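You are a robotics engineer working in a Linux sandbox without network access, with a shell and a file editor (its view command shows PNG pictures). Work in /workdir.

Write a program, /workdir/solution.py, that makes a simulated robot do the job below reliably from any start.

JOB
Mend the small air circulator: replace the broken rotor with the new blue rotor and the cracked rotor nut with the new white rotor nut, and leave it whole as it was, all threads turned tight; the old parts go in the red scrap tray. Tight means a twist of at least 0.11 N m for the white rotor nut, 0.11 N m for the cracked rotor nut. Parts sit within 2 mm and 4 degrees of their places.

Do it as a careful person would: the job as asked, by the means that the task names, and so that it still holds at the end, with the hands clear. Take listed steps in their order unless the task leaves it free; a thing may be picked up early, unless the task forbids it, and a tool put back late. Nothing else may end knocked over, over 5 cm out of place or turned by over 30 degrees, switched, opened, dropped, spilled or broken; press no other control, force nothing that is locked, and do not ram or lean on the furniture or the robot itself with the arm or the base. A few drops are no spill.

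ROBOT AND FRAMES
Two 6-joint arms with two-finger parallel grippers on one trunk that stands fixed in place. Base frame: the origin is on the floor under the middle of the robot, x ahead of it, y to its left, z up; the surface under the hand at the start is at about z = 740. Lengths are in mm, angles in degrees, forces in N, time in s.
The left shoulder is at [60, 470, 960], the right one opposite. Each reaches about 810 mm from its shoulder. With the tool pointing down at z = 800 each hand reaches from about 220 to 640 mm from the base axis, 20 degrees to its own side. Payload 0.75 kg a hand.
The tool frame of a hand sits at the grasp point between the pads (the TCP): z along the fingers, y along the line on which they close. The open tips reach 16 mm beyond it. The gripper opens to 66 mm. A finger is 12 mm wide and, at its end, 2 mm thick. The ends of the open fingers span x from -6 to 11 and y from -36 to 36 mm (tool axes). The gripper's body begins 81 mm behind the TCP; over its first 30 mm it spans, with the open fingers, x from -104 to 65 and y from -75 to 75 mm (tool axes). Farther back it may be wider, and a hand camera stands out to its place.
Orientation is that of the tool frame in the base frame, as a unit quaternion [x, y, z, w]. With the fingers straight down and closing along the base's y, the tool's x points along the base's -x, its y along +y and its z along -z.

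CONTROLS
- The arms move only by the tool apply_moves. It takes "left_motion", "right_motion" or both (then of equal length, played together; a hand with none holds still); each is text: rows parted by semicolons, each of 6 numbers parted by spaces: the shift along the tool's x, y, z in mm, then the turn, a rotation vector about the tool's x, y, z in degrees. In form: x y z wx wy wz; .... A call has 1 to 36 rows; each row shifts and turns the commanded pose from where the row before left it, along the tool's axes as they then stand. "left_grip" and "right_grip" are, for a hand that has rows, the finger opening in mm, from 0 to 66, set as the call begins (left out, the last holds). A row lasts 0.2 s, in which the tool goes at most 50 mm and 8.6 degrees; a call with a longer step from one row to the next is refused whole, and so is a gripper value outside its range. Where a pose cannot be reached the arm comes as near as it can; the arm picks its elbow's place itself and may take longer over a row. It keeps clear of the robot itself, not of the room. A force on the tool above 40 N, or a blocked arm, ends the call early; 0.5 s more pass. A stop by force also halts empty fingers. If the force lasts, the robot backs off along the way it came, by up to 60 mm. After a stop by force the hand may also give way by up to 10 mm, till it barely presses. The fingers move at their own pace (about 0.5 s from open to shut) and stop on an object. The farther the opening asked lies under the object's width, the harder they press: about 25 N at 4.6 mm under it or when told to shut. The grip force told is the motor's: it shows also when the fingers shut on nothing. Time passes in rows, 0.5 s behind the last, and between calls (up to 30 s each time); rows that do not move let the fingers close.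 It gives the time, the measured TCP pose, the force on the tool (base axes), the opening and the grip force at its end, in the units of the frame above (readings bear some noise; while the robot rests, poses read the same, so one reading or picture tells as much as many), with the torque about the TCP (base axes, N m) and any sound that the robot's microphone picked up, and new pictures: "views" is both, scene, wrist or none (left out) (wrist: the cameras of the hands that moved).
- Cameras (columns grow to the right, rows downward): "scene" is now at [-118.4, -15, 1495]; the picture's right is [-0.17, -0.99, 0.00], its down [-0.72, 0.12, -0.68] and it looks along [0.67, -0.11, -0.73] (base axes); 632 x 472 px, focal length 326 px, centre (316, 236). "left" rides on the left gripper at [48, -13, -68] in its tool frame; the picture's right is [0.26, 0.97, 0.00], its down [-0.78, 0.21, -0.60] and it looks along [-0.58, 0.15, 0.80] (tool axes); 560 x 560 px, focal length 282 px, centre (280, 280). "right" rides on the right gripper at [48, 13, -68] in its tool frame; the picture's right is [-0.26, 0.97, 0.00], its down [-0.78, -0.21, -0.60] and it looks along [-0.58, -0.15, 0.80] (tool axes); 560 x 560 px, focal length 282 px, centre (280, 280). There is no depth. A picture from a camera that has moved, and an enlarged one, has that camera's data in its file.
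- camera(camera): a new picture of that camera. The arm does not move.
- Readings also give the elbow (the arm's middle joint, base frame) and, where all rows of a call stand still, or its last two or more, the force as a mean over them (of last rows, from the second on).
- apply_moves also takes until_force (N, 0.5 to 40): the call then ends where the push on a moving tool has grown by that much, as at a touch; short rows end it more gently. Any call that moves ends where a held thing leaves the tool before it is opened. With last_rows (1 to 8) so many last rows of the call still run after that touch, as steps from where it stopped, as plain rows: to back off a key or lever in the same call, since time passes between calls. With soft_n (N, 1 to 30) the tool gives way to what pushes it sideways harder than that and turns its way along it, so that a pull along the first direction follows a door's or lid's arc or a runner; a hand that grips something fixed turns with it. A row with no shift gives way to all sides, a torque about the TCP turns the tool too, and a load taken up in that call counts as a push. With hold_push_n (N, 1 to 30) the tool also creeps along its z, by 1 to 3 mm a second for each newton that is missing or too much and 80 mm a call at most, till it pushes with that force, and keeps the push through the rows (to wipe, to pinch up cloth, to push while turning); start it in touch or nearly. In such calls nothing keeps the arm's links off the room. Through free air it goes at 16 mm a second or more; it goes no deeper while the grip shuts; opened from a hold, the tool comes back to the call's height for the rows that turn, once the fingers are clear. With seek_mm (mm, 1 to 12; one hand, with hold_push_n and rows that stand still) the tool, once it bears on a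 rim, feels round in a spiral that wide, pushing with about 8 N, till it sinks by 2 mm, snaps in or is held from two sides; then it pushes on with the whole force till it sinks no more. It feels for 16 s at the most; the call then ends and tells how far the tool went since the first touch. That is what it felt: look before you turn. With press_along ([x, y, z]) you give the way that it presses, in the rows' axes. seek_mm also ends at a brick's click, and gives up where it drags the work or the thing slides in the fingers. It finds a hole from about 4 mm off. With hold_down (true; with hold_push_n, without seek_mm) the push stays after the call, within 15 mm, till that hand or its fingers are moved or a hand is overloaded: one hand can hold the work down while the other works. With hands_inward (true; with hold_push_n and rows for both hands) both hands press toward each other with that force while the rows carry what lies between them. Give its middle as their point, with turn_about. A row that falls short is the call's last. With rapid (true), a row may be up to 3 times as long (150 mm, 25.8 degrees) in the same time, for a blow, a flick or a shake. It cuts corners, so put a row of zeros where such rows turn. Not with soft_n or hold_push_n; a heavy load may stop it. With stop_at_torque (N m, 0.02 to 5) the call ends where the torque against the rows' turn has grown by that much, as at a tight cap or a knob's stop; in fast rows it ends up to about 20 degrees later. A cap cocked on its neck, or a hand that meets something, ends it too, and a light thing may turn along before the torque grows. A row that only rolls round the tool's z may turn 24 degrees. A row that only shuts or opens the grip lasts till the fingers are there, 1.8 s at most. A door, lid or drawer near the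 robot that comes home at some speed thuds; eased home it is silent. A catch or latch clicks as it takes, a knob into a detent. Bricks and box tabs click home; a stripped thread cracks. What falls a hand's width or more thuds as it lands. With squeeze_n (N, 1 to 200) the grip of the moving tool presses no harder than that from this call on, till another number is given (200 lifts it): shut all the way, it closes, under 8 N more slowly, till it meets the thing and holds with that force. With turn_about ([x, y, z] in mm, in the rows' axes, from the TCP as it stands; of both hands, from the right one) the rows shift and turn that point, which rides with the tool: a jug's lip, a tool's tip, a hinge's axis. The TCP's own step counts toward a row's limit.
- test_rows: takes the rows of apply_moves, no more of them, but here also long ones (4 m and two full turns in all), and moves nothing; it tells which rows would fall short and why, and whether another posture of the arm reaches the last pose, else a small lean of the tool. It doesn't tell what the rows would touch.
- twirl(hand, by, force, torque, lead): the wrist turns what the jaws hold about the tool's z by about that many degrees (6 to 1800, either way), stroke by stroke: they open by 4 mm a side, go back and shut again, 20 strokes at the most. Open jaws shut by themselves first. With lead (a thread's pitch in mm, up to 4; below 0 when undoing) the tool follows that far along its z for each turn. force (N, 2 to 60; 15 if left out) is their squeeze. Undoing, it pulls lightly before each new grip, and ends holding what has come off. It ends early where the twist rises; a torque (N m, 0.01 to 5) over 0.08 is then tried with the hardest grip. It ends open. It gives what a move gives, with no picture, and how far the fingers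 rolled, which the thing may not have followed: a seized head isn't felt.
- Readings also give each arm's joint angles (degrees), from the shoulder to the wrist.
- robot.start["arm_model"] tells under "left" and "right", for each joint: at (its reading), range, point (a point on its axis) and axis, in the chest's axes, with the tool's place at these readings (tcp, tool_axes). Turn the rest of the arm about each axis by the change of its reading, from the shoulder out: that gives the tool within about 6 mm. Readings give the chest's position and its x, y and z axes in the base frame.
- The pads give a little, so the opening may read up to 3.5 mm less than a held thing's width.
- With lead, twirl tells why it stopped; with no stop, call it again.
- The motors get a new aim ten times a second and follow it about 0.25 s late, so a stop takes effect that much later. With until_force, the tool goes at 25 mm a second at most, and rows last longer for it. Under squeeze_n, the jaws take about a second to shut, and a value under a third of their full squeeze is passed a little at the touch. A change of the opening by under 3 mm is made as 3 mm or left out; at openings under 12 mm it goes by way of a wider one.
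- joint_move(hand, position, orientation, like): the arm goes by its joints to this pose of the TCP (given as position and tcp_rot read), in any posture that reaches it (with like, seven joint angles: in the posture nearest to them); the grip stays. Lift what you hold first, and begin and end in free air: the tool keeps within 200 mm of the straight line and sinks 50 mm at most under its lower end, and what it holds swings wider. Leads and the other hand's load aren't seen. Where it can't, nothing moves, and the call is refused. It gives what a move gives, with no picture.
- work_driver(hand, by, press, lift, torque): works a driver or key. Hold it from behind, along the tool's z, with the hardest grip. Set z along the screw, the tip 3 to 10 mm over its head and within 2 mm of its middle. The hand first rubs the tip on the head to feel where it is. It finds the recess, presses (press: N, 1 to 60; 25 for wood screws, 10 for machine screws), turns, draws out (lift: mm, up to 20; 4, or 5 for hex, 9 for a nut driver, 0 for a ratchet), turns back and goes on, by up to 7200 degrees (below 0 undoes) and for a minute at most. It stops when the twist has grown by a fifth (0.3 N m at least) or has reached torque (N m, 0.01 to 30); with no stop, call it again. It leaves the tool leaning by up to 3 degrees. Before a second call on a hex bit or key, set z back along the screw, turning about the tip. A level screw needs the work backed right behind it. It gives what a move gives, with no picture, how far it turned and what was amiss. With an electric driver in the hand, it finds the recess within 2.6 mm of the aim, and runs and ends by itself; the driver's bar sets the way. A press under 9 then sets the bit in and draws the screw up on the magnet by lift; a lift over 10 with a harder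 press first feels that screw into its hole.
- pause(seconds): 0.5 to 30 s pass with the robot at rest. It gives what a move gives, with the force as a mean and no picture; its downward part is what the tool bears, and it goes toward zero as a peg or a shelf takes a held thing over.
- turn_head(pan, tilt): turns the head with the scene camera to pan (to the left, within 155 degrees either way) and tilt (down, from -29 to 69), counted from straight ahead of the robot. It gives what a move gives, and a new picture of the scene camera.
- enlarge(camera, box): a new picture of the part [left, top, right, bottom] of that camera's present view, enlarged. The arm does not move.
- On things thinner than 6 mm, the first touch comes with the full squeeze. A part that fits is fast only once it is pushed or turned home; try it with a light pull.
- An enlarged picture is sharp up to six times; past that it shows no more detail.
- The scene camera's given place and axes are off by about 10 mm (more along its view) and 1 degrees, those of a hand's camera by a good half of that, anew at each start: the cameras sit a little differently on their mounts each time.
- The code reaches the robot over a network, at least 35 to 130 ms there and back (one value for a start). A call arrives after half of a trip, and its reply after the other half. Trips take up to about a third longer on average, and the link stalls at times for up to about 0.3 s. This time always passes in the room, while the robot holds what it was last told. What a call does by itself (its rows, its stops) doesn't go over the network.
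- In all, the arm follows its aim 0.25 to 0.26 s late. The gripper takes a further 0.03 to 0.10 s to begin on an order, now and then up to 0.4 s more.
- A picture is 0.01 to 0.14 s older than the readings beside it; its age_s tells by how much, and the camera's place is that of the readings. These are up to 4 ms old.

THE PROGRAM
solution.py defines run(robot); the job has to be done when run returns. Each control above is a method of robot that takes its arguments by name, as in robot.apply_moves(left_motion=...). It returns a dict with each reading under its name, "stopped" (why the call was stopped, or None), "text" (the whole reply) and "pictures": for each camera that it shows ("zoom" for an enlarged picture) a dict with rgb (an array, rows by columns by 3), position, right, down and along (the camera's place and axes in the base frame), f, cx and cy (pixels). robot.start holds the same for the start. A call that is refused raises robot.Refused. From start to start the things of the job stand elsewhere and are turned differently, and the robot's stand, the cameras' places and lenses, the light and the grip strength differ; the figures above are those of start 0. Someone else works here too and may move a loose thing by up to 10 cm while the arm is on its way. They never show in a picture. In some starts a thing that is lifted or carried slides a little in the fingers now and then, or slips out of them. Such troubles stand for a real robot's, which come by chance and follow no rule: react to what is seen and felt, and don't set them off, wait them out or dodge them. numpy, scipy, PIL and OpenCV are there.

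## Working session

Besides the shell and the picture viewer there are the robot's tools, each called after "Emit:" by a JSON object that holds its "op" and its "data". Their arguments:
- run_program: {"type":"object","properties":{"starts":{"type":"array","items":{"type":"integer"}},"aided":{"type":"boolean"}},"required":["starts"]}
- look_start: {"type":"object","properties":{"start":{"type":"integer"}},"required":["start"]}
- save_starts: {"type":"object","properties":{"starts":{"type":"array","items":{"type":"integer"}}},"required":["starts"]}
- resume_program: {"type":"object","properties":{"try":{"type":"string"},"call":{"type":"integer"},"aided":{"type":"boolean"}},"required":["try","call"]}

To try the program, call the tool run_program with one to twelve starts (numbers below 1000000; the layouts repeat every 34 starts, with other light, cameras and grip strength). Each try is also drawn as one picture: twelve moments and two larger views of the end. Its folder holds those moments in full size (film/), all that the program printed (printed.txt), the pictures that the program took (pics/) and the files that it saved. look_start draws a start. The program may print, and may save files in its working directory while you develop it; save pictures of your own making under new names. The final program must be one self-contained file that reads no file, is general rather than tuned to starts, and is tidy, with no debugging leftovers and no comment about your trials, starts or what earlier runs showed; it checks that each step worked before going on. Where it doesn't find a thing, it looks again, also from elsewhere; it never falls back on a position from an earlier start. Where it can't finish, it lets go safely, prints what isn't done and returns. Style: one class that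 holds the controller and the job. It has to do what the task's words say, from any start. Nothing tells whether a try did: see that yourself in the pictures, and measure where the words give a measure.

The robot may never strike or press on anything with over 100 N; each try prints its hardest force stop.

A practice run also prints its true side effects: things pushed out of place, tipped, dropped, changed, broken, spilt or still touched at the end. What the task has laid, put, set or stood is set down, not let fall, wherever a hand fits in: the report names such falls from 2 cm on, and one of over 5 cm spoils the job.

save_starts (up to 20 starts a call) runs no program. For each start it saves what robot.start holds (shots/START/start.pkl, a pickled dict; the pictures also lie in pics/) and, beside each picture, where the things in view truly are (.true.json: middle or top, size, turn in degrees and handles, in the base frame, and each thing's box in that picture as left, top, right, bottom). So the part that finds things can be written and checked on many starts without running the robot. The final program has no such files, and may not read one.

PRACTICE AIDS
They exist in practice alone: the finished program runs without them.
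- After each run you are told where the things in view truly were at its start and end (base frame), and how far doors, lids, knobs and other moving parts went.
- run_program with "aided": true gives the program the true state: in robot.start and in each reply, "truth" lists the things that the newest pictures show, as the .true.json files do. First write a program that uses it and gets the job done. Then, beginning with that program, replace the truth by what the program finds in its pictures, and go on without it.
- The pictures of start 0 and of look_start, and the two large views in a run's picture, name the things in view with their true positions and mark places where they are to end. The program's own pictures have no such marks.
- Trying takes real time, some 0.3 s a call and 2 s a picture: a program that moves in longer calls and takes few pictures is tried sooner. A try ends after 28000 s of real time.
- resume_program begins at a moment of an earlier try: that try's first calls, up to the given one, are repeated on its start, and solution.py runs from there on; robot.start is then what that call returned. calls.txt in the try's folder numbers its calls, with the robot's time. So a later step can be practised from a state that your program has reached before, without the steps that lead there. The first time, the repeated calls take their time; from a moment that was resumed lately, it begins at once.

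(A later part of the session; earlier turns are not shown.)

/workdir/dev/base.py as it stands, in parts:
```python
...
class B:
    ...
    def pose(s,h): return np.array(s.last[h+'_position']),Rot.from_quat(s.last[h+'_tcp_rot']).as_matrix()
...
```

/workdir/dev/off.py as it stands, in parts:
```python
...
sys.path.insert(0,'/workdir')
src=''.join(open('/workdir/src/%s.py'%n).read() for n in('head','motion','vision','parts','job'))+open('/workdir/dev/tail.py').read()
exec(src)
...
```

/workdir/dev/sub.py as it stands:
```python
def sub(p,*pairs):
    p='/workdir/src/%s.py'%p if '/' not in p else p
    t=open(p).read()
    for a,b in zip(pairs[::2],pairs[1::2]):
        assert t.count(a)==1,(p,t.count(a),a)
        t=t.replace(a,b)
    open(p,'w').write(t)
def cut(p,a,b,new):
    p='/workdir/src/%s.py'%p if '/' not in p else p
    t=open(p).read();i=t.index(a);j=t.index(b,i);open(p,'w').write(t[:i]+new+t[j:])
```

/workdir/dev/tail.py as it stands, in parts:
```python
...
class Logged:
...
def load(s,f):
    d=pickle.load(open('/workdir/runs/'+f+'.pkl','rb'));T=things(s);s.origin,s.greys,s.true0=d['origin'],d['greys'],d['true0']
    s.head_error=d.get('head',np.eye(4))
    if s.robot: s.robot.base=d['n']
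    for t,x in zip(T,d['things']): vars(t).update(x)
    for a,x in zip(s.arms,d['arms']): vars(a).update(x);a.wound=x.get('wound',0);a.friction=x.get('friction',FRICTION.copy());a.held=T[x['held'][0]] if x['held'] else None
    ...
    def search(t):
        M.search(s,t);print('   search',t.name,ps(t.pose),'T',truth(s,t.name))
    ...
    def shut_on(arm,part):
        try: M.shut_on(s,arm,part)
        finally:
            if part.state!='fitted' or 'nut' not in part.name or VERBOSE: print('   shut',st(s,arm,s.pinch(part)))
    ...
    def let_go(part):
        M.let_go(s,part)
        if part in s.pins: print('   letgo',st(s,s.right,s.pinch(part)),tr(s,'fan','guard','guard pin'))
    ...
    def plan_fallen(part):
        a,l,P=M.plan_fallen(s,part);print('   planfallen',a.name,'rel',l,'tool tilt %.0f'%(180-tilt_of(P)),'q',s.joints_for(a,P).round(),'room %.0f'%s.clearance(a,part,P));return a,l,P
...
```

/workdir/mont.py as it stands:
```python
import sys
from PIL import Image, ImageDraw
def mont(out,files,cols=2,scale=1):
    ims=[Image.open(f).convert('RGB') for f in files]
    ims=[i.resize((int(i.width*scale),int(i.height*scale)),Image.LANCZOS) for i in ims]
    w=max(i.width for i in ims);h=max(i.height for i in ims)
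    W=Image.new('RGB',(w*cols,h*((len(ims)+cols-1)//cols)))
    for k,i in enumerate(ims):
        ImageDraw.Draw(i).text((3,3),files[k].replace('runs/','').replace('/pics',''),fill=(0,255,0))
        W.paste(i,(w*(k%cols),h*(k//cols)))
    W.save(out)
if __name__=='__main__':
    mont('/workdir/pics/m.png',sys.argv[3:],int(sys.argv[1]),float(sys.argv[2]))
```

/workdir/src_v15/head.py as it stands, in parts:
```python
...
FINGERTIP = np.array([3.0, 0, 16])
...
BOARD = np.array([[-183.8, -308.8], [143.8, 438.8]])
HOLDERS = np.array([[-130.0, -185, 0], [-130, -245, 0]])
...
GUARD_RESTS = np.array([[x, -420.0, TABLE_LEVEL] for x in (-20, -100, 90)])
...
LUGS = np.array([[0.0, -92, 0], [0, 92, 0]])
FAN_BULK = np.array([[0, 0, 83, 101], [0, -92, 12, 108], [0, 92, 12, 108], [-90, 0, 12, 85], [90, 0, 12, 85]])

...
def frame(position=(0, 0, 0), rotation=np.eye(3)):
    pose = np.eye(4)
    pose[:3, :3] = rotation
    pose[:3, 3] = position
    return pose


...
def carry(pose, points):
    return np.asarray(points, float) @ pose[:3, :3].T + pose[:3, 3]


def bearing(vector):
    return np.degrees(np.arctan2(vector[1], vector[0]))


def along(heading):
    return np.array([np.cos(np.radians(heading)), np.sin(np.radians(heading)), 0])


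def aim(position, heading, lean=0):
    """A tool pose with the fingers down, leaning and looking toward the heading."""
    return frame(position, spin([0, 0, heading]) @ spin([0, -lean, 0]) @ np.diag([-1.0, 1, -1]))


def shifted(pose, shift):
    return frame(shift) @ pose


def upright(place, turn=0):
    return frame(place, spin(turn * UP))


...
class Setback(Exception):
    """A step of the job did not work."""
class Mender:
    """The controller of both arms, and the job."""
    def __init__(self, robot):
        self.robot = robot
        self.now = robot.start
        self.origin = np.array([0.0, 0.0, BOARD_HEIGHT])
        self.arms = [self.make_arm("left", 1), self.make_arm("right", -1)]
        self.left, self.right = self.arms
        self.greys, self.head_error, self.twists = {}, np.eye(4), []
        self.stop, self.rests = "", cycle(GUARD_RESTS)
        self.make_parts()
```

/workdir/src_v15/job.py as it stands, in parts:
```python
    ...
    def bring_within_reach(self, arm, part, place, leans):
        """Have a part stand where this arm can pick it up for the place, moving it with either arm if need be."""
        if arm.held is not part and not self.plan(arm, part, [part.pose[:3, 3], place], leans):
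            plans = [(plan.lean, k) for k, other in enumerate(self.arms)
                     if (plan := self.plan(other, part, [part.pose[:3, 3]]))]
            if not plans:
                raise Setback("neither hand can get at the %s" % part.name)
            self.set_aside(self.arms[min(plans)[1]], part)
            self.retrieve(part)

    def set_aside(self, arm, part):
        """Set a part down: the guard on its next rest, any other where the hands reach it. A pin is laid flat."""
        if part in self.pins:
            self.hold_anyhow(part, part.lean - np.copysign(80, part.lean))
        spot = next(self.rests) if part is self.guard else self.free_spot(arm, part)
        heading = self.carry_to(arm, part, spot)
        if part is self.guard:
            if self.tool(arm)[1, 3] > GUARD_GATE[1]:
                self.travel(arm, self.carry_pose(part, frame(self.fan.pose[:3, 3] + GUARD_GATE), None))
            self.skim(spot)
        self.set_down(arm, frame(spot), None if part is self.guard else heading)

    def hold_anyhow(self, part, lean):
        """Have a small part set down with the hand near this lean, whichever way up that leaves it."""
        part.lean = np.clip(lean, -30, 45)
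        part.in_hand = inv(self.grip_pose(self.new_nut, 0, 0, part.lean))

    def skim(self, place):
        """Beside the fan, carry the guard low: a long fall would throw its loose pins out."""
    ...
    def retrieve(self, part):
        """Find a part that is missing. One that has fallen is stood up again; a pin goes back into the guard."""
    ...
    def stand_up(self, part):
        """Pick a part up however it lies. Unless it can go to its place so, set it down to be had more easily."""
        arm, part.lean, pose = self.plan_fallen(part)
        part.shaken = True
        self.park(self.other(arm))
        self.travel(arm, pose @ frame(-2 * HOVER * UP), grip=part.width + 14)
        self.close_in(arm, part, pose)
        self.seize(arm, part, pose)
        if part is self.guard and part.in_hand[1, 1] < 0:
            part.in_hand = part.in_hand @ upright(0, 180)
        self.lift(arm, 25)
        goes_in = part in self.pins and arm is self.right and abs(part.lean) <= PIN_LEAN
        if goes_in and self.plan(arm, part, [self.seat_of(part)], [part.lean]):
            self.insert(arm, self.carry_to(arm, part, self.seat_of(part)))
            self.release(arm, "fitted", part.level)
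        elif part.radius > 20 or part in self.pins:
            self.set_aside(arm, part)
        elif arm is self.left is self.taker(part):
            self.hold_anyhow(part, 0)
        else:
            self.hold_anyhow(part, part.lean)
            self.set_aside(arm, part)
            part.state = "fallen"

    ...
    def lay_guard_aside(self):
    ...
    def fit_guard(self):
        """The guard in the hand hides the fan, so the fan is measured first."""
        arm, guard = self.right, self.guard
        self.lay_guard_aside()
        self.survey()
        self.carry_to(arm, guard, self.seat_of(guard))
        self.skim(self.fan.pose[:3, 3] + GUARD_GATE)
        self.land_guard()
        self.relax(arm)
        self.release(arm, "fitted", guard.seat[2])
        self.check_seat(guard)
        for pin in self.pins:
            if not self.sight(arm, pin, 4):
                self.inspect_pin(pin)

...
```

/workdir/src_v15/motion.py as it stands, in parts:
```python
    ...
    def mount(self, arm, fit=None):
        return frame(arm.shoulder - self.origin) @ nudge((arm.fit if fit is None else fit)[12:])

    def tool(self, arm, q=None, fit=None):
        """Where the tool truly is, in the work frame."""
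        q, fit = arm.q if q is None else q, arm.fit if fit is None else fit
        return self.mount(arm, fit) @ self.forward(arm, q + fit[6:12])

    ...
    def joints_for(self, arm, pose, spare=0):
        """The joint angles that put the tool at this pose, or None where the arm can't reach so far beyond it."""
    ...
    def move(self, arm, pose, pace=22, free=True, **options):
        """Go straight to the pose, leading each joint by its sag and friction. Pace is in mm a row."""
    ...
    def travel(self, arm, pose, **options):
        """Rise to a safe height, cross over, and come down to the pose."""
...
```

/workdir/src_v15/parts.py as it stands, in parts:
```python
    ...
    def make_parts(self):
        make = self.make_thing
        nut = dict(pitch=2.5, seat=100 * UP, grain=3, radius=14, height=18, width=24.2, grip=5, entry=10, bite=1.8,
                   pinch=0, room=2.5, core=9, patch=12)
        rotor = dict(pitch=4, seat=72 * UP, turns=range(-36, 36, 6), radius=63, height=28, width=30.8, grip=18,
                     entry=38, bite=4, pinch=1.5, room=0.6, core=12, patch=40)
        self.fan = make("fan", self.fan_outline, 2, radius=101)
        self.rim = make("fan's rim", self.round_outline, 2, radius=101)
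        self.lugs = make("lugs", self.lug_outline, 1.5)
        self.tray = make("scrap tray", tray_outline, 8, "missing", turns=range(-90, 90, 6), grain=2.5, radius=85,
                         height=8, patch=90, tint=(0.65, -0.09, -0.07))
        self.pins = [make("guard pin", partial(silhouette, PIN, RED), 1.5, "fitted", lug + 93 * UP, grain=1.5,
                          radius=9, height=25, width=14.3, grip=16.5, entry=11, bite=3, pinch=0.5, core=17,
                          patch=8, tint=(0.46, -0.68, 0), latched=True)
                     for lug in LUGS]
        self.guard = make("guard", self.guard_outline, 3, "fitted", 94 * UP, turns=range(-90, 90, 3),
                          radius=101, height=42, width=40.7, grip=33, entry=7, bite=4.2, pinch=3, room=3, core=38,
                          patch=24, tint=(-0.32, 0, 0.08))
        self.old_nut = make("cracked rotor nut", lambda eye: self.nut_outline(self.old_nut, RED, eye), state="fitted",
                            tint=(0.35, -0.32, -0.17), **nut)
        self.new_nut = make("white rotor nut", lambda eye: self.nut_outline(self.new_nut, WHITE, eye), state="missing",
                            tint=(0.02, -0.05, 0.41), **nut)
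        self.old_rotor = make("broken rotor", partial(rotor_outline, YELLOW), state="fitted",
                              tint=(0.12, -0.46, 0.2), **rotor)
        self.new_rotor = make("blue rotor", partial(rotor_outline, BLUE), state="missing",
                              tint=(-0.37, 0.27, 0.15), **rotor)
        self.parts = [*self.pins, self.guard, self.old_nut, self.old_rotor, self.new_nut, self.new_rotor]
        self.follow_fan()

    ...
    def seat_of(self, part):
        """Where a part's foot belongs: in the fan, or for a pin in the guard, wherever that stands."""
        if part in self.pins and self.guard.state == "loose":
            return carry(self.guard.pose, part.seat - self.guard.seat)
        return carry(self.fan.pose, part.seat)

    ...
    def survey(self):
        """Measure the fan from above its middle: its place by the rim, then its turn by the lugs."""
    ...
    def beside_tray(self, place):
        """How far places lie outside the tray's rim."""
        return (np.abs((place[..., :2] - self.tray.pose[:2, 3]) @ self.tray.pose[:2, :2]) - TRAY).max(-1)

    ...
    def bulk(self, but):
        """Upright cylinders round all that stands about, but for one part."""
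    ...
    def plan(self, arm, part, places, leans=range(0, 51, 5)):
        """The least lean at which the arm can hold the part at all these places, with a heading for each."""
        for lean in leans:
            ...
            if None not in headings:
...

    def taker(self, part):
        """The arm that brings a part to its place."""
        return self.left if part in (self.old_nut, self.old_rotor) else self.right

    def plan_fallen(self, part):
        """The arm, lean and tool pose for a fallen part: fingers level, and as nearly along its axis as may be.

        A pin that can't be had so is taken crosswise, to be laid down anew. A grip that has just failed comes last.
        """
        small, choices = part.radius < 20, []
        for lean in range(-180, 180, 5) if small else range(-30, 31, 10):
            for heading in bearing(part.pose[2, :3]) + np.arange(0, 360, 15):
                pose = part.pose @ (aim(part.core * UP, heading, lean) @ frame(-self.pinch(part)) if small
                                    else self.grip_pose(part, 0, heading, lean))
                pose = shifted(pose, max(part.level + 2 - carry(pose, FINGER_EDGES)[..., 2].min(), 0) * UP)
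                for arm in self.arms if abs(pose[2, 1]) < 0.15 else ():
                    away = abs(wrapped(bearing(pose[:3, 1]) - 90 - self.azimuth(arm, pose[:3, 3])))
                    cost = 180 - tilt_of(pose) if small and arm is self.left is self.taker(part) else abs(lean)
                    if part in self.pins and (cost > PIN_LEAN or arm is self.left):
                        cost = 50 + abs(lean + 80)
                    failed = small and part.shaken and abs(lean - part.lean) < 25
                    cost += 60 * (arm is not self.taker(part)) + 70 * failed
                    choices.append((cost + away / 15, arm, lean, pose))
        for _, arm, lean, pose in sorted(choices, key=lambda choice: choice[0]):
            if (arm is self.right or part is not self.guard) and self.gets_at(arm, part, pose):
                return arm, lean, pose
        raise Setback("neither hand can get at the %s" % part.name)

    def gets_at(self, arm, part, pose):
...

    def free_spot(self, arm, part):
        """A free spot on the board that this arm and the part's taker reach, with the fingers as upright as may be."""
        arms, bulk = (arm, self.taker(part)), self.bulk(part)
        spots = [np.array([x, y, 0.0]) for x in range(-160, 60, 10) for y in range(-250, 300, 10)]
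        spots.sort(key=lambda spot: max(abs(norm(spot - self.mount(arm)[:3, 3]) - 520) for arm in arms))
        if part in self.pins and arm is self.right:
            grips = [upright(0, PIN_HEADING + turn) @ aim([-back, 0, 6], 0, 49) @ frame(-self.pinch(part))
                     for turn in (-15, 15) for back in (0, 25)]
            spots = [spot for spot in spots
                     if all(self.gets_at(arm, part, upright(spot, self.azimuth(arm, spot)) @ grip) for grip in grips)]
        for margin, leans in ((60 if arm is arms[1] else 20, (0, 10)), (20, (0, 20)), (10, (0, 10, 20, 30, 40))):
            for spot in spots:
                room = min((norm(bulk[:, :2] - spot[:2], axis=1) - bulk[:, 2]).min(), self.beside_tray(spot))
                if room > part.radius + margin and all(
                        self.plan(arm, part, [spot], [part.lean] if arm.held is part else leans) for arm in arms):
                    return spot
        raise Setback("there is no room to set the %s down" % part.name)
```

```bash
cd /workdir && cat dev/tail.py dev/res.py dev/y2.py
```

```text
import pickle, sys, time, traceback, os
np.set_printoptions(precision=1,suppress=True,linewidth=200)
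class Logged:
    def __init__(self, robot):
        self._r=robot; self.start=robot.start; self.Refused=robot.Refused
        self.log=[('start',{},self._strip(robot.start),None)]; self.tag=None; self.base=0
    def _strip(self,r):
        d=dict(r)
        if d.get('pictures'): d['pictures']={c:{k:v for k,v in p.items() if k!='rgb'} for c,p in d['pictures'].items()}
        return d
    def n(self): return self.base+len(self.log)-1
    def __getattr__(self,n):
        f=getattr(self._r,n)
        def g(**k):
            r=f(**k); self.log.append((n,k,self._strip(r),self.tag))
            if r.get('stopped'): print('  STOP',self.n(),n,r['stopped'][:110])
            snd=[l for l in r.get('text','').split('\n') if 'sound' in l.lower() or 'heard' in l.lower()]
            if snd: print('  SOUND',self.n(),r.get('heard'))
            return r
        return g
    def save(self): pickle.dump(self.log,open('log.pkl','wb'))
def things(s): return [s.fan,s.tray,*s.parts]
def dump(s,name='state'):
    T=things(s)
    d=dict(head=s.head_error,origin=s.origin,greys=s.greys,true0=s.true0,n=s.robot.n(),arms=[{k:v for k,v in vars(a).items() if k!='held'}|{'held':[i for i,t in enumerate(T) if t is a.held]} for a in s.arms],
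           things=[{k:v for k,v in vars(t).items() if k in('pose','state','level','proud','refuted','in_hand','lean','latched','seen','shaken','width')} for t in T])
    pickle.dump(d,open(name+'.pkl','wb'));print('== dump',name,'call',s.robot.n(),'t',s.now['t'])
def load(s,f):
    d=pickle.load(open('/workdir/runs/'+f+'.pkl','rb'));T=things(s);s.origin,s.greys,s.true0=d['origin'],d['greys'],d['true0']
    s.head_error=d.get('head',np.eye(4))
    if s.robot: s.robot.base=d['n']
    for t,x in zip(T,d['things']): vars(t).update(x)
    for a,x in zip(s.arms,d['arms']): vars(a).update(x);a.wound=x.get('wound',0);a.friction=x.get('friction',FRICTION.copy());a.held=T[x['held'][0]] if x['held'] else None
TN={'guard':'front guard',"fan's rim":'small fan body','fan':'small fan body','scrap tray':'red scrap tray'}
def truth(s,name,near=None):
    L=[(np.r_[t['centre'][:2],t['foot_top_z'][0]]-s.true0,t['yaw'],t['tilt']) for t in s.robot.log[-1][2].get('truth',[]) if t['name']==TN.get(name,name) and 'centre' in t]
    if near is not None: L=sorted(L,key=lambda x:norm(x[0]-near))[:1]
    return ' '.join('%s y%d t%d'%(p.round().astype(int).tolist(),y+90,t) for p,y,t in L)
def tr(s,*names):
    s.call('camera',camera='scene');return ' | '.join(n+' '+truth(s,n) for n in names)
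def ps(P): return '%s y%.1f t%.1f'%(P[:3,3],turn_of(P),np.degrees(np.arccos(min(1,P[2,2]))))
def st(s,a,p=np.zeros(3)):
    return '%d pt %s lag %s F %s Mz %.2f gap %.1f'%(s.robot.n(),carry(s.tool(a),p),a.command-s.aim_for(a,a.q),np.array(s.now[a.name+'_wrist_force']),s.now[a.name+'_ft_torque'][2],a.gap)
def overlay(s,V,part,P):
    ims=[]
    for v in V:
        im=np.clip(v.image*s.greys[v.camera],0,255)[...,::-1].astype(np.uint8).copy();R=inv(v.pose)@P
        for u in s.project(v,carry(R,part.outline(inv(R)[:3,3])[:,:3])):
            if abs(u).max()<2000: cv2.circle(im,(int(u[0]),int(u[1])),1,(0,255,0) if s.shown(v,u) else (0,0,255),-1)
        ims.append(cv2.resize(im,(560,560),interpolation=cv2.INTER_AREA))
    return np.hstack(ims)
def spy(s,verbose=True):
    last={};M=Mender
    def match(view,relative,shape,*a,**k):
        r=M.match(s,view,relative,shape,*a,**k);last.update(r=r,view=view,shape=shape,rs=last.get('rs',[])[-3:]+[r]);return r
    def show():
        r=last['r'];return 'h%d s%.2f o%.0f'%(r.hits,r.share,r.odds)
    def save(tag):
        v,r=last['view'],last['r'];im=np.clip(v.image*s.greys[v.camera],0,255)[...,::-1].astype(np.uint8).copy()
        for u in s.project(v,carry(r.pose,last['shape'](inv(r.pose)[:3,3])[:,:3])):
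            if abs(u).max()<2000: cv2.circle(im,(int(u[0]),int(u[1])),1,(0,255,0) if s.shown(v,u) else (0,0,255),-1)
        cv2.imwrite('o_%03d_%s.jpg'%(s.robot.n(),tag.replace(' ','_')),im)
        raw=np.clip(v.image*s.greys[v.camera],0,255)[...,::-1].round().astype(np.uint8)
        pickle.dump(dict(view={k:x for k,x in vars(v).items() if k not in('image','hidden')},png=cv2.imencode('.png',raw)[1],hid=cv2.imencode('.png',v.hidden)[1],grey=s.greys[v.camera],tag=tag,pose=r.pose,before=last.get('before')),open('o_%03d.pkl'%s.robot.n(),'wb'))
    def locate(view,thing,span):
        last['before']=dict(pose=thing.pose,level=thing.level,span=span,states=[p.state for p in s.parts])
        ok=M.locate(s,view,thing,span)
        save(thing.name)
        print('  ',s.robot.n(),'loc' if ok else 'NOLOC',thing.name,show(),ps(view.pose@last['r'].pose),'T',truth(s,thing.name,(s.fan if thing is s.rim else thing).pose[:3,3]));return ok
    def measure_hold(arm):
        p=arm.held;b=p.in_hand;last['before']=dict(in_hand=b,lens=s.lens(arm,arm.fit),states=[p.state for p in s.parts]);ok=M.measure_hold(s,arm);save('held '+p.name)
        print('  ',s.robot.n(),'hold' if ok else 'NOHOLD',p.name,show(),'d',step_of(p.in_hand@inv(b))[3:],p.in_hand[:3,3]-b[:3,3],ps(s.tool(arm)@p.in_hand),'T',truth(s,p.name,(s.tool(arm)@p.in_hand)[:3,3]));return ok
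    def sight_scene(arm,view,share):
        last['before']=None;ok=M.sight_scene(s,arm,view,share);save('cal');print('%s%d/%.2f'%('' if ok else 'NO',last['r'].hits,last['r'].share),end=' ');return ok
    def search(t):
        M.search(s,t);print('   search',t.name,ps(t.pose),'T',truth(s,t.name))
    def plan(arm,part,places,leans=range(0,51,5)):
        return M.plan(s,arm,part,places,leans)
    def approach(arm,part,heading,lean,roll=0):
        print('  ',s.robot.n(),'approach',arm.name,part.name,'hd %.0f lean %d roll %d'%(heading,lean,roll));return M.approach(s,arm,part,heading,lean,roll)
    def shut_on(arm,part):
        try: M.shut_on(s,arm,part)
        finally:
            if part.state!='fitted' or 'nut' not in part.name or VERBOSE: print('   shut',st(s,arm,s.pinch(part)))
    def creep(arm,point,goal,push=0,sticky=1):
        r=M.creep(s,arm,point,goal,push,sticky)
        if sys._getframe(1).f_code.co_name=='lower': lows.append('%.1f/%.1f'%(carry(s.tool(arm),point)[2],s.now[arm.name+'_wrist_force'][2]))
        elif sys._getframe(1).f_code.co_name!='settle': print('  ',s.robot.n(),'creep',goal,push,'err',carry(s.tool(arm),point)-goal,'Fz',s.now[arm.name+'_wrist_force'][2])
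        else: errs.append(carry(s.tool(arm),point)-goal)
        return r
    errs=[];lows=[]
    def lower(arm,point,level,force):
        lows.clear();a=carry(s.tool(arm),point);r=M.lower(s,arm,point,level,force)
        print('  ',s.robot.n(),'lower',a,'to %.1f/%d:'%(level[2],force),*lows,carry(s.tool(arm),point)[:2]);return r
    def settle(arm,point,goal,slack,*a):
        errs.clear();e0=carry(s.tool(arm),point)-goal;r=M.settle(s,arm,point,goal,slack,*a)
        if slack<.6: print('   settle',e0,len(errs),*errs[-2:],'fr',(arm.friction*100).astype(int))
        return r
    def twist(nut,end,push=0,pace=21):
        start=-s.right.q[5];r=M.twist(s,nut,end,push,pace)
        if s.right.gap<30 and abs(end-start)<12 and s.now['right_ft_torque'][2]<np.median(s.twists+[.08])+.1: print('%.2f'%s.now['right_ft_torque'][2],end=' ')
        elif s.right.gap<30 or nut is s.guard and not s.right.held: print('   tw',s.robot.n(),'%.0f'%(end-start),'p%.1f'%nut.proud,carry(s.tool(s.right),s.pinch(nut))-nut.pose[:3,3],'Mz',s.now['right_ft_torque'][2],'j6 %.2f'%((s.right.command-s.right.q)[5]),tr(s,nut.name,'fan') if VERBOSE and 'white' in nut.name else '')
        return r
    def let_go(part):
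        M.let_go(s,part)
        if part in s.pins: print('   letgo',st(s,s.right,s.pinch(part)),tr(s,'fan','guard','guard pin'))
    def tint_map(view,t,centre,span):
        r=M.tint_map(s,view,t,centre,span)
        if sys._getframe(1).f_code.co_name=='check_tray': print('   tint',t.name,'%.2f'%r[0].max(),r[1].reshape(-1,3)[r[0].argmax()],'T',truth(s,t.name))
        return r
    def land(arm,heading,offset=0):
        lows.clear();last.pop('hang',None);P=[];az=s.azimuth(arm,s.fan.pose[:3,3]);part=arm.held
        try:
            for p in M.land(s,arm,heading,offset):
                P.append(np.r_[spin(-az*UP)@p,1.6*turn_of(inv(s.fan.pose)@s.tool(arm)@part.in_hand)*(heading is None)]);yield p
        finally:
            if P:
                P=np.array(P);k=np.abs(P[:,2]-.3).argmin()
                print('  ',s.robot.n(),'land',part.name,offset if np.any(offset) else '','n%d z0 %.0f at'%(len(P),P[0,2]),P[k],'end',P[-1],'F%.0f'%s.now[arm.name+'_wrist_force'][2],*lows[-2:])
    def pin_patches():
        r=M.pin_patches(s);T=s.robot.log[-1][2].get('truth',[])
        P=sorted([t for t in T if t['name']=='guard pin' and 'centre' in t],key=lambda t:t['centre'][1])
        h=last.setdefault('hang',r)
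        if h is not r: lows.append('<%s A%s z%s T%s>'%((100*(np.abs(r-h)>.25).sum((1,2))/((r+h>0).sum((1,2))+1)).astype(int),(h>0).sum((1,2))//4,s.pin_depths(),[(int(t['centre'][2]-749-112),t['tilt']) for t in P]))
        return r
    def lose(arm):
        print('   LOSE',arm.held.name,ps(s.tool(arm)@arm.held.in_hand));M.lose(s,arm)
    def look_round(place,part):
        V=M.look_round(s,place,part);T=[t for t in s.robot.log[-1][2].get('truth',[]) if t['name']==TN.get(part.name,part.name)]
        last['V']=V;last['fits']=[]
        pickle.dump(dict(views=[dict(view={k:x for k,x in vars(v).items() if k not in('image','hidden')},png=cv2.imencode('.png',np.clip(v.image*s.greys[v.camera],0,255)[...,::-1].round().astype(np.uint8))[1],hid=cv2.imencode('.png',v.hidden)[1],grey=s.greys[v.camera]) for v in V],
            place=place,part=s.parts.index(part),truth=T,true0=s.true0,fan=s.fan.pose,states=[p.state for p in s.parts]),open('x_%03d.pkl'%s.robot.n(),'wb'))
        return V
    def match_views(views,part,pose):
        r=M.match_views(s,views,part,pose);last['fits'].append(r);return r
    def examine(part):
        last['fits']=[]
        try: return M.examine(s,part)
        finally:
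            if last['fits']:
                sh,P=max(last['fits'],key=lambda f:f[0]);cv2.imwrite('x_%03d.jpg'%s.robot.n(),overlay(s,last['V'],part,P))
                print('  ',s.robot.n(),'examine',part.name,'s%.2f'%sh,'mid',carry(P,part.height/2*UP),'t%.0f'%tilt_of(P),'T',[((t['centre']-s.true0).round().tolist(),t['tilt']) for t in s.robot.log[-1][2].get('truth',[]) if t['name']==TN.get(part.name,part.name)])
    def plan_fallen(part):
        a,l,P=M.plan_fallen(s,part);print('   planfallen',a.name,'rel',l,'tool tilt %.0f'%(180-tilt_of(P)),'q',s.joints_for(a,P).round(),'room %.0f'%s.clearance(a,part,P));return a,l,P
    for f in (look_round,match_views,examine,plan_fallen,land,pin_patches,tint_map,let_go,lose,match,locate,measure_hold,sight_scene,search,approach,shut_on,creep,twist,settle,lower): setattr(s,f.__name__,f)
VERBOSE=False
def go(s,first=0,last=99,park=1):
    for k,(name,step) in list(enumerate(s.steps()))[first:last]:
        print('##',k,name);s.stepno=k
        def noisy():
            try: step()
            except Setback as e:
                print('  SETBACK',s.robot.n(),[(p.name,p.state,ps(p.pose),truth(s,p.name)) for p in s.parts if 0 and p.state=='missing' or p.name in str(e) and 'slipped' in str(e)]);raise
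        if not s.attempt(name,noisy): print('GAVE UP');return 1
        dump(s,'s%02d'%(k+1))
    for a in s.arms*park: s.park(a)
def run(robot):
    r=Logged(robot); out=sys.stdout; sys.stdout=open('out.txt','w',buffering=1); t0=time.time()
    try:
        s=Mender(r);spy(s);s.true0=np.array([[*t['centre'][:2],749] for t in s.now.get('truth',[]) if t['name']=='small fan body']+[[0,0,749]])[0]
        main(s)
    except Exception: traceback.print_exc(file=sys.stdout)
    finally: print('real time',round(time.time()-t0),'cpu',round(time.process_time()));r.save(); sys.stdout.close(); sys.stdout=out
import glob
def resume(s):
    """find the dump that matches this moment"""
    if s.now['t']<1: return 0
    L=[]
    for f in sorted(glob.glob('/workdir/runs/*/s[01]*.pkl'))[::-1]:
        d=pickle.load(open(f,'rb'));L.append((abs(d['arms'][1]['q']-s.right.q).max()+abs(d['arms'][0]['q']-s.left.q).max(),len(L),f))
    e,_,f=min(L);print('resumed',f[14:],e)
    if e>2: raise Exception('no dump')
    load(s,f[14:-4]);s.mid='_r' in f[-12:];return int(f[-6:-4])
def main(s):
    go(s,resume(s),LAST)
LAST=99;VERBOSE=False
```

```bash
cd /workdir && cat > dev/t_reach.py <<'E'
exec(open('/workdir/dev/off.py').read())
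import json,time
def setup(i):
    th=[]
    for c in ('scene','left','right'): th+=json.load(open(f'/workdir/shots/{i}/pics/000_{c}.true.json'))['things']
    g=lambda n:[t for t in th if t['name']==n and 'centre' in t][0]
    s=Mender(SimpleNamespace(start=pickle.load(open(f'/workdir/shots/{i}/start.pkl','rb'))))
    s.origin=np.r_[g('small fan body')['centre'][:2],749]
    for t,n in((s.new_nut,'white rotor nut'),(s.new_rotor,'blue rotor'),(s.tray,'red scrap tray')):
        t.pose=upright(np.r_[np.array(g(n)['centre'][:2])-s.origin[:2],0],g(n)['yaw']+90);t.state='loose';t.seen=True;t.level=0
    s.park=lambda a:0
    s.guard.state='loose';s.guard.pose=upright(GUARD_RESTS[0]);s.guard.level=-9
    s.old_nut.state=s.old_rotor.state='scrapped'
    return s
def ok(s,part):
    if s.plan(s.right,part,[part.pose[:3,3],s.seat_of(part)],range(0,21,5)): return 'd'
    plans=[(p.lean,k) for k,o in enumerate(s.arms) if (p:=s.plan(o,part,[part.pose[:3,3]]))]
    if not plans: return 'X'
    a=s.arms[min(plans)[1]]
    try: sp=s.free_spot(a,part)
    except Setback: return 'S'
    return 'lr'[min(plans)[1]] if s.plan(a,part,[part.pose[:3,3],sp]) else 'P'
if __name__=='__main__':
  which=sys.argv[1];rng=np.random.default_rng(0);tot=[]
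  for i in range(int(sys.argv[2]),34,int(sys.argv[3])):
    s=setup(i);part=s.new_rotor if which=='r' else s.new_nut
    if which=='n': s.new_rotor.state='fitted'
    p0=part.pose[:3,3].copy();o='';bad=[]
    for k in range(24):
        p=p0+rng.uniform(45,100)*along(15*k)
        if norm(p)<55+part.radius or s.beside_tray(p)<part.radius or not((BOARD[0]<p[:2]).all() and (p[:2]<BOARD[1]).all()) or norm(HOLDERS-p,axis=1).min()<12+part.radius: o+='.';continue
        part.pose=upright(p);r=ok(s,part);o+=r;tot.append(r)
        if r in'XSP': bad.append(p[:2].astype(int).tolist())
    print(i,s.origin[:2],p0[:2].astype(int),o,bad,flush=True)
  import collections;print(collections.Counter(tot))
E
(timeout 560 python3 dev/t_reach.py r 0 1 > /tmp/r.txt 2>&1 &) ; timeout 560 python3 dev/t_reach.py n 0 1 > /tmp/n.txt 2>&1; sleep 5; cat /tmp/r.txt /tmp/n.txt
```

```text
0 [ 470. -235.] [ 50 174] rrrr.......ddddd..dXdddr [[67, 108]]
1 [420. -85.] [ 50 174] ll........llldll.l.lllll []
2 [ 470. -185.] [ 50 174] rl........ddddddX.l.llrr [[19, 120]]
3 [ 420. -185.] [ 50 174] r.l........dddd.d...ddd. []
4 [ 520. -235.] [ 50 174] r.........dddddd.X.XXXXr [[38, 129], [68, 103], [98, 90], [84, 139], [129, 128]]
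5 [ 470. -135.] [ 50 174] ll.........lddll...lllll []
6 [420. -85.] [ 50 174] lll.......lldllll...llll []
7 [470. -35.] [ 50 174] lll........llll..ll.llll []
8 [ 470. -135.] [ 50 174] ll.........ldddl..llllll []
9 [ 420. -185.] [ 50 174] rl........dddddd..ddddd. []
10 [ 470. -135.] [ 50 174] l.........llddll.l..llll []
11 [ 420. -135.] [-49 191] dl..........dddddd.d.ddd []
12 [ 520. -235.] [ 50 174] Xrrr.......dddr.....XXXr [[126, 174], [99, 87], [95, 128], [97, 146]]
0 [ 470. -235.] [-144    2] .Xddddddd......d.dddddX. [[-86, 17], [-73, -38]]
1 [420. -85.] [ -41 -150] dddXXXXdddddd..ddddddddd [[28, -80], [0, -78], [-20, -71], [-40, -67]]
2 [ 470. -185.] [-180 -186] .dddddd...........dd.ddd []
3 [ 420. -185.] [ -27 -188] dddddXXddddddddddddddddd [[-1, -91], [-26, -90]]
4 [ 520. -235.] [ -92 -202] ddddddddddd..dd.dddddddd []
5 [ 470. -135.] [-167  -65] ddXddddd..........dddddd [[-82, -15]]
6 [420. -85.] [  37 -177] dddddddddddddddddddddddd []
7 [470. -35.] [-160 -192] dddddddd.........ddd..dd []
8 [ 470. -135.] [-88 141] ldlddllddddddddddddddXdl [[-27, 80]]
9 [ 420. -185.] [   7 -161] ddddddddXddddddddddddddd [[-39, -80]]
10 [ 470. -135.] [-153  -87] dXXdddddd........dd.dddd [[-58, -61], [-75, -42]]
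11 [ 420. -135.] [-147  -81] ddXdddddd.......dd.ddddd [[-82, -43]]
12 [ 520. -235.] [ -21 -162] ddddXdXrdddddddddddddddd [[14, -100], [-20, -93]]
13 [420. -85.] [ -94 -169] ddddddddddddd..d..dddddd []
14 [ 420. -235.] [ -37 -172] dddddXXdddddd.dddddddddd [[-15, -90], [-36, -87]]
15 [420. -85.] [  39 -183] ddddddddXddddddddddddddd [[-10, -97]]
16 [ 470. -135.] [-169   24] Xlddddd...........dddddX [[-77, 24], [-81, 0]]
17 [ 520. -185.] [-133   70] ddddddddd......ddddddXXX [[-76, 13], [-74, 36], [-56, 49]]
18 [ 470. -135.] [-173  -36] XXddddd...........dddddd [[-89, -36], [-98, -16]]
19 [420. -85.] [ -21 -180] ddddXddddddddddddddddddd [[26, -98]]
20 [470. -85.] [-135  -22] X.XXddddd......dddddddXX [[-70, -22], [-70, 15], [-89, 23], [-51, -70], [-77, -37]]
21 [ 420. -185.] [-57 164] dddddddddddddddddddddddd []
22 [ 520. -185.] [-115 -143] ddXdddddddd..dddd..ddddd [[-28, -93]]
23 [ 420. -185.] [ -24 -134] dddX.X.XXddddddddddddddd [[18, -91], [-8, -76], [-43, -60], [-63, -65]]
24 [ 470. -185.] [ -30 -183] dddddddddddddd.ddddddddd []
25 [420. -85.] [-141 -138] dddddddddd......dd.ddddd []
26 [470. -35.] [  20 -178] dddddddXdddddddddddddddd [[-4, -84]]
27 [ 470. -135.] [-157  -78] ddddddddd.......dddddddd []
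28 [470. -85.] [  13 -137] ddddXX..XXdddddddddddddd [[53, -66], [27, -81], [-18, -82], [-28, -95]]
29 [420. -85.] [ -32 -179] ddddXdXddddd.ddddddddddd [[13, -100], [-31, -94]]
30 [ 570. -185.] [  16 -135] drrXX..XXXdddddddddddddd [[62, -88], [43, -87], [2, -84], [-20, -71], [-31, -87]]
31 [ 520. -135.] [-154 -193] .ddddddd.........ddd.ddd []
32 [ 470. -135.] [-178 -121] ddddddd...........dd..dd []
33 [470. -35.] [-149   30] dXlddddd.........dddddlX [[-70, 51], [-87, 13]]
Counter({'d': 590, 'X': 51, 'l': 8, 'r': 3})
```

```bash
cd /workdir && cat /tmp/r.txt | tail -22; python3 mont.py 2 1 runs/096_start323/pics/415_zoom.png runs/096_start323/pics/418_right.png; ls runs/096_start323/pics | head -24
```

```text
13 [420. -85.] [ 50 174] ll.l.......llll.l..lllll []
14 [ 420. -235.] [ 50 174] ddd......ddddddd..dddddd []
15 [420. -85.] [ 50 174] lll......lllldl.l..lllll []
16 [ 470. -135.] [ 50 174] lll........ldllll.lllXll [[120, 103]]
17 [ 520. -185.] [ 50 174] XX.........ldrdl....XXXX [[104, 174], [124, 193], [75, 129], [106, 117], [108, 140], [126, 153]]
18 [ 470. -135.] [ 50 174] ll.........lddllll..llll []
19 [420. -85.] [ 50 174] .ll.......llldll.ll.llll []
20 [470. -85.] [ 29 183] ll.........lllll..l.llll []
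21 [ 420. -185.] [ 50 174] dll.......ddddddd.dddddd []
22 [ 520. -185.] [ 50 174] XX........lddrrl.lX.XXXX [[134, 174], [119, 192], [49, 113], [88, 107], [116, 107], [110, 139], [115, 156]]
23 [ 420. -185.] [ 50 174] rl........dddddd.dlddddd []
24 [ 470. -185.] [ 50 174] .ll........ddddd...XXlrr [[68, 104], [91, 101]]
25 [420. -85.] [ 50 174] ll........llllll.ll.llll []
26 [470. -35.] [ 50 174] ll........lllll.ll.lllll []
27 [ 470. -135.] [ 50 174] lll......llldldll.llllll []
28 [470. -85.] [ 50 174] .lll.......llll...llllll []
29 [420. -85.] [ 50 174] ll.........lllll....llll []
30 [ 570. -185.] [ -2 183] lX.........ldddd.rl.XXXX [[74, 203], [27, 131], [51, 129], [67, 142], [52, 168]]
31 [ 520. -135.] [-35 185] ll.........ddddddd..lXll [[28, 121]]
32 [ 470. -135.] [ 50 174] lll......llllllll..lllll []
33 [470. -35.] [ 50 174] ll........llllll..llllll []
Counter({'l': 269, 'd': 132, 'X': 33, 'r': 24})
000_left.json
000_left.png
000_right.json
000_right.png
000_scene.json
000_scene.png
006_scene.json
006_scene.png
007_zoom.json
007_zoom.png
010_right.json
010_right.png
015_right.json
015_right.png
020_right.json
020_right.png
024_zoom.json
024_zoom.png
029_zoom.json
029_zoom.png
033_zoom.json
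033_zoom.png
038_zoom.json
038_zoom.png
```

View /workdir/pics/m.png

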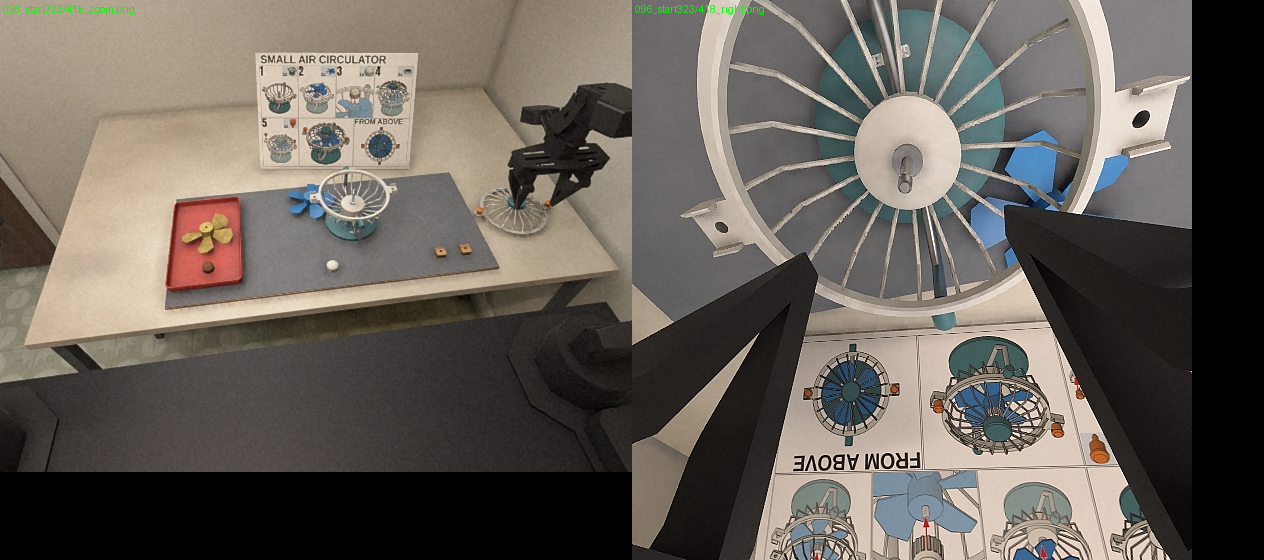

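```bash
cd /workdir && python3 - <<'E'
exec(open('/workdir/dev/sub.py').read())
sub('head',
'''FAN_BULK = np''','''FAN_FOOT, RIM_GRIP = 58, np.array([-78.5, 0, 93])
FAN_BULK = np''',
'''        self.stop, self.rests = "", cycle(GUARD_RESTS)''','''        self.stop, self.rests, self.fan_shifts = "", cycle(GUARD_RESTS), []''')
sub('parts',
'''                return arm, lean, pose
        raise Setback("neither hand can get at the %s" % part.name)
''','''                return arm, lean, pose
        return None
''',
'''        """The arm, lean and tool pose for a fallen part: fingers level, and as nearly along its axis as may be.
''','''        """The arm, lean and tool pose for a fallen part, if any: fingers level, as nearly along its axis as may be.
''',
'''    def free_spot(self, arm, part):''','''    def rim_grip(self, shift):
        """The tool's pose for holding the open fan by the near side of its rim, closing along this shift."""
        azimuth = self.azimuth(self.right, self.fan.pose[:3, 3])
        aside = (bearing(shift) - azimuth + 90) % 180 - 90
        grip = aim(RIM_GRIP, -np.copysign(90, aside)) @ frame(-FINGERTIP)
        return upright(self.fan.pose[:3, 3], azimuth + aside) @ grip

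    def fan_can_go(self, shift, part):
        """Whether the right hand can slide the fan so, away from the part and clear of all else."""
        start, grip = self.fan.pose[:3, 3], self.rim_grip(shift)
        end, others = start + shift, self.bulk(part)[len(FAN_BULK):]
        room = min((norm(others[:, :2] - end[:2], axis=1) - others[:, 2]).min() - 15, self.beside_tray(end) - 15,
                   *(end[:2] - BOARD[0]), *(BOARD[1] - end[:2]))
        beside_lugs = abs(carry(inv(self.fan.pose) @ grip, FINGERTIP)[0]) > 24
        return (room > FAN_FOOT and beside_lugs and shift @ (start - part.pose[:3, 3]) > 0
                and 410 < norm((end - self.mount(self.right)[:3, 3])[:2]) < 580
                and all(self.joints_for(self.right, shifted(grip, share * shift), 4) is not None for share in (0, 1)))

    def free_spot(self, arm, part):''')
sub('job',
'''        if arm.held is not part and not self.plan(arm, part, [part.pose[:3, 3], place], leans):
            plans = [(plan.lean, k) for k, other in enumerate(self.arms)
                     if (plan := self.plan(other, part, [part.pose[:3, 3]]))]
            if not plans:
                raise Setback("neither hand can get at the %s" % part.name)
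            self.set_aside(self.arms[min(plans)[1]], part)
            self.retrieve(part)
''','''        if arm.held is not part and not self.plan(arm, part, [part.pose[:3, 3], place], leans):
            self.set_aside(self.handiest(part) or self.make_room(part, self.handiest), part)
            self.retrieve(part)

    def make_room(self, part, planner):
        """Slide the open fan aside by as little as lets the planner find a way to the part, and begin anew."""
        standing = self.fan.pose
        for shift in [length * along(way) for length in (40, 60, 80, 100) for way in range(5, 360, 15)]:
            if self.guard.state != "fitted" and self.fan_can_go(shift, part):
                self.fan.pose = shifted(standing, 0.8 * shift)
                helps, self.fan.pose = planner(part), standing
                if helps:
                    self.slide_fan(shift)
                    self.fan_shifts.append(shift)
                    raise Setback("the fan had to be moved out of the way to the %s" % part.name)
        raise Setback("neither hand can get at the %s" % part.name)

    def slide_fan(self, shift):
        arm = self.right
        self.survey()
        self.travel(arm, self.rim_grip(shift), grip=self.rim.width + 14)
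        self.shut_on(arm, self.rim)
        self.move(arm, shifted(self.tool(arm), shift), pace=5, free=False)
        self.fan.pose = shifted(self.fan.pose, shift)
        self.let_go(self.rim)
''',
'''        arm, part.lean, pose = self.plan_fallen(part)
''','''        arm, part.lean, pose = self.plan_fallen(part) or self.make_room(part, self.plan_fallen)
''',
'''        self.lay_guard_aside()
        self.survey()
        self.carry_to''','''        self.lay_guard_aside()
        while self.fan_shifts:
            self.slide_fan(-self.fan_shifts[-1])
            self.fan_shifts.pop()
        self.survey()
        self.carry_to''')
sub('parts',
'''self.round_outline, 2, radius=101)''','''self.round_outline, 2, radius=101, width=6.5)''',
'''    def taker(self, part):''','''    def handiest(self, part):
        """The arm that can pick a standing part up with the least lean, if any can."""
        plans = [(plan.lean, k) for k, arm in enumerate(self.arms)
                 if (plan := self.plan(arm, part, [part.pose[:3, 3]]))]
        return self.arms[min(plans)[1]] if plans else None

    def taker(self, part):''')
sub('/workdir/dev/tail.py',
'''        a,l,P=M.plan_fallen(s,part);print(''','''        r=M.plan_fallen(s,part)
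        if not r: return r
        a,l,P=r;print(''')
E
cat > dev/t_room.py <<'E'
__name__='x'
exec(open('/workdir/dev/t_reach.py').read())
import re,ast
which=sys.argv[1]
for l in open('/tmp/%s.txt'%which):
    m=re.search(r'^(\d+) .* (\[\[.*\]\])$',l)
    if not m: continue
    i=int(m[1]);o=''
    for p in ast.literal_eval(m[2]):
        s=setup(i);part=s.new_rotor if which=='r' else s.new_nut
        if which=='n': s.new_rotor.state='fitted'
        part.pose=upright(np.r_[p,0.]);t=time.time()
        def slide(sh): s.fan.pose=shifted(s.fan.pose,sh)
        s.slide_fan=slide
        try: s.make_room(part,s.handiest)
        except Setback as e: o+=' %s:%s'%(p,'NO' if 'neither' in str(e) else '%d@%d %s'%(norm(s.fan_shifts[0])+.5,bearing(s.fan_shifts[0]),ok(s,part)))+' %.0fs'%(time.time()-t)
    print(i,s.origin[:2],o,flush=True)
E
(timeout 560 python3 dev/t_room.py r > /tmp/r2.txt 2>&1 &) ; timeout 560 python3 dev/t_room.py n > /tmp/n2.txt 2>&1; sleep 100; cat /tmp/r2.txt /tmp/n2.txt
```

```text
0 [ 470. -235.]  [67, 108]:40@155 d 0s
2 [ 470. -185.]  [19, 120]:40@-175 l 0s
4 [ 520. -235.]  [38, 129]:40@-175 d 0s [68, 103]:40@-114 d 0s [98, 90]:40@-160 d 0s [84, 139]:40@170 r 0s [129, 128]:40@140 r 0s
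12 [ 520. -235.]  [126, 174]:40@155 r 0s [99, 87]:40@-160 d 0s [95, 128]:40@155 r 0s [97, 146]:40@155 r 0s
16 [ 470. -135.]  [120, 103]:40@155 l 0s
17 [ 520. -185.]  [104, 174]:40@-145 r 1s [124, 193]:NO 2s [75, 129]:60@170 r 1s [106, 117]:40@-175 r 0s [108, 140]:60@-160 r 1s [126, 153]:60@-175 r 1s
22 [ 520. -185.]  [134, 174]:NO 2s [119, 192]:NO 3s [49, 113]:60@-69 d 1s [88, 107]:60@-175 r 1s [116, 107]:40@-175 r 0s [110, 139]:60@-160 r 1s [115, 156]:60@-175 r 1s
24 [ 470. -185.]  [68, 104]:40@-175 d 0s [91, 101]:40@-160 d 0s
30 [ 570. -185.]  [74, 203]:NO 2s [27, 131]:80@-145 r 1s [51, 129]:60@-130 r 1s [67, 142]:60@-114 r 1s [52, 168]:40@-145 r 1s
31 [ 520. -135.]  [28, 121]:40@170 l 0s
0 [ 470. -235.]  [-86, 17]:40@5 d 0s [-73, -38]:40@5 d 0s
1 [420. -85.]  [28, -80]:40@35 d 0s [0, -78]:40@50 d 0s [-20, -71]:40@19 d 0s [-40, -67]:40@5 d 0s
3 [ 420. -185.]  [-1, -91]:40@19 d 0s [-26, -90]:40@5 d 0s
5 [ 470. -135.]  [-82, -15]:40@5 d 0s
8 [ 470. -135.]  [-27, 80]:40@5 d 0s
9 [ 420. -185.]  [-39, -80]:40@5 d 0s
10 [ 470. -135.]  [-58, -61]:40@5 d 0s [-75, -42]:40@5 d 0s
11 [ 420. -135.]  [-82, -43]:40@5 d 0s
12 [ 520. -235.]  [14, -100]:40@19 d 0s [-20, -93]:40@5 d 0s
14 [ 420. -235.]  [-15, -90]:40@5 d 0s [-36, -87]:40@5 d 0s
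15 [420. -85.]  [-10, -97]:40@5 d 0s
16 [ 470. -135.]  [-77, 24]:40@5 d 0s [-81, 0]:40@5 d 0s
17 [ 520. -185.]  [-76, 13]:40@5 d 0s [-74, 36]:40@5 d 0s [-56, 49]:40@5 d 0s
18 [ 470. -135.]  [-89, -36]:40@5 d 0s [-98, -16]:40@5 d 0s
19 [420. -85.]  [26, -98]:40@19 d 0s
20 [470. -85.]  [-70, -22]:40@-40 d 0s [-70, 15]:40@-55 d 0s [-89, 23]:40@-70 d 0s [-51, -70]:40@110 d 0s [-77, -37]:40@110 d 0s
22 [ 520. -185.]  [-28, -93]:40@5 d 0s
23 [ 420. -185.]  [18, -91]:40@35 d 0s [-8, -76]:40@50 d 0s [-43, -60]:40@5 d 0s [-63, -65]:40@5 d 0s
26 [470. -35.]  [-4, -84]:60@170 d 0s
28 [470. -85.]  [53, -66]:40@110 d 0s [27, -81]:40@110 d 0s [-18, -82]:40@110 d 0s [-28, -95]:40@110 d 0s
29 [420. -85.]  [13, -100]:40@19 d 0s [-31, -94]:40@5 d 0s
30 [ 570. -185.]  [62, -88]:40@140 d 0s [43, -87]:40@140 d 0s [2, -84]:40@140 d 0s [-20, -71]:80@140 d 0s [-31, -87]:40@140 d 0s
33 [470. -35.]  [-70, 51]:40@-114 l 0s [-87, 13]:60@-69 d 0s
```

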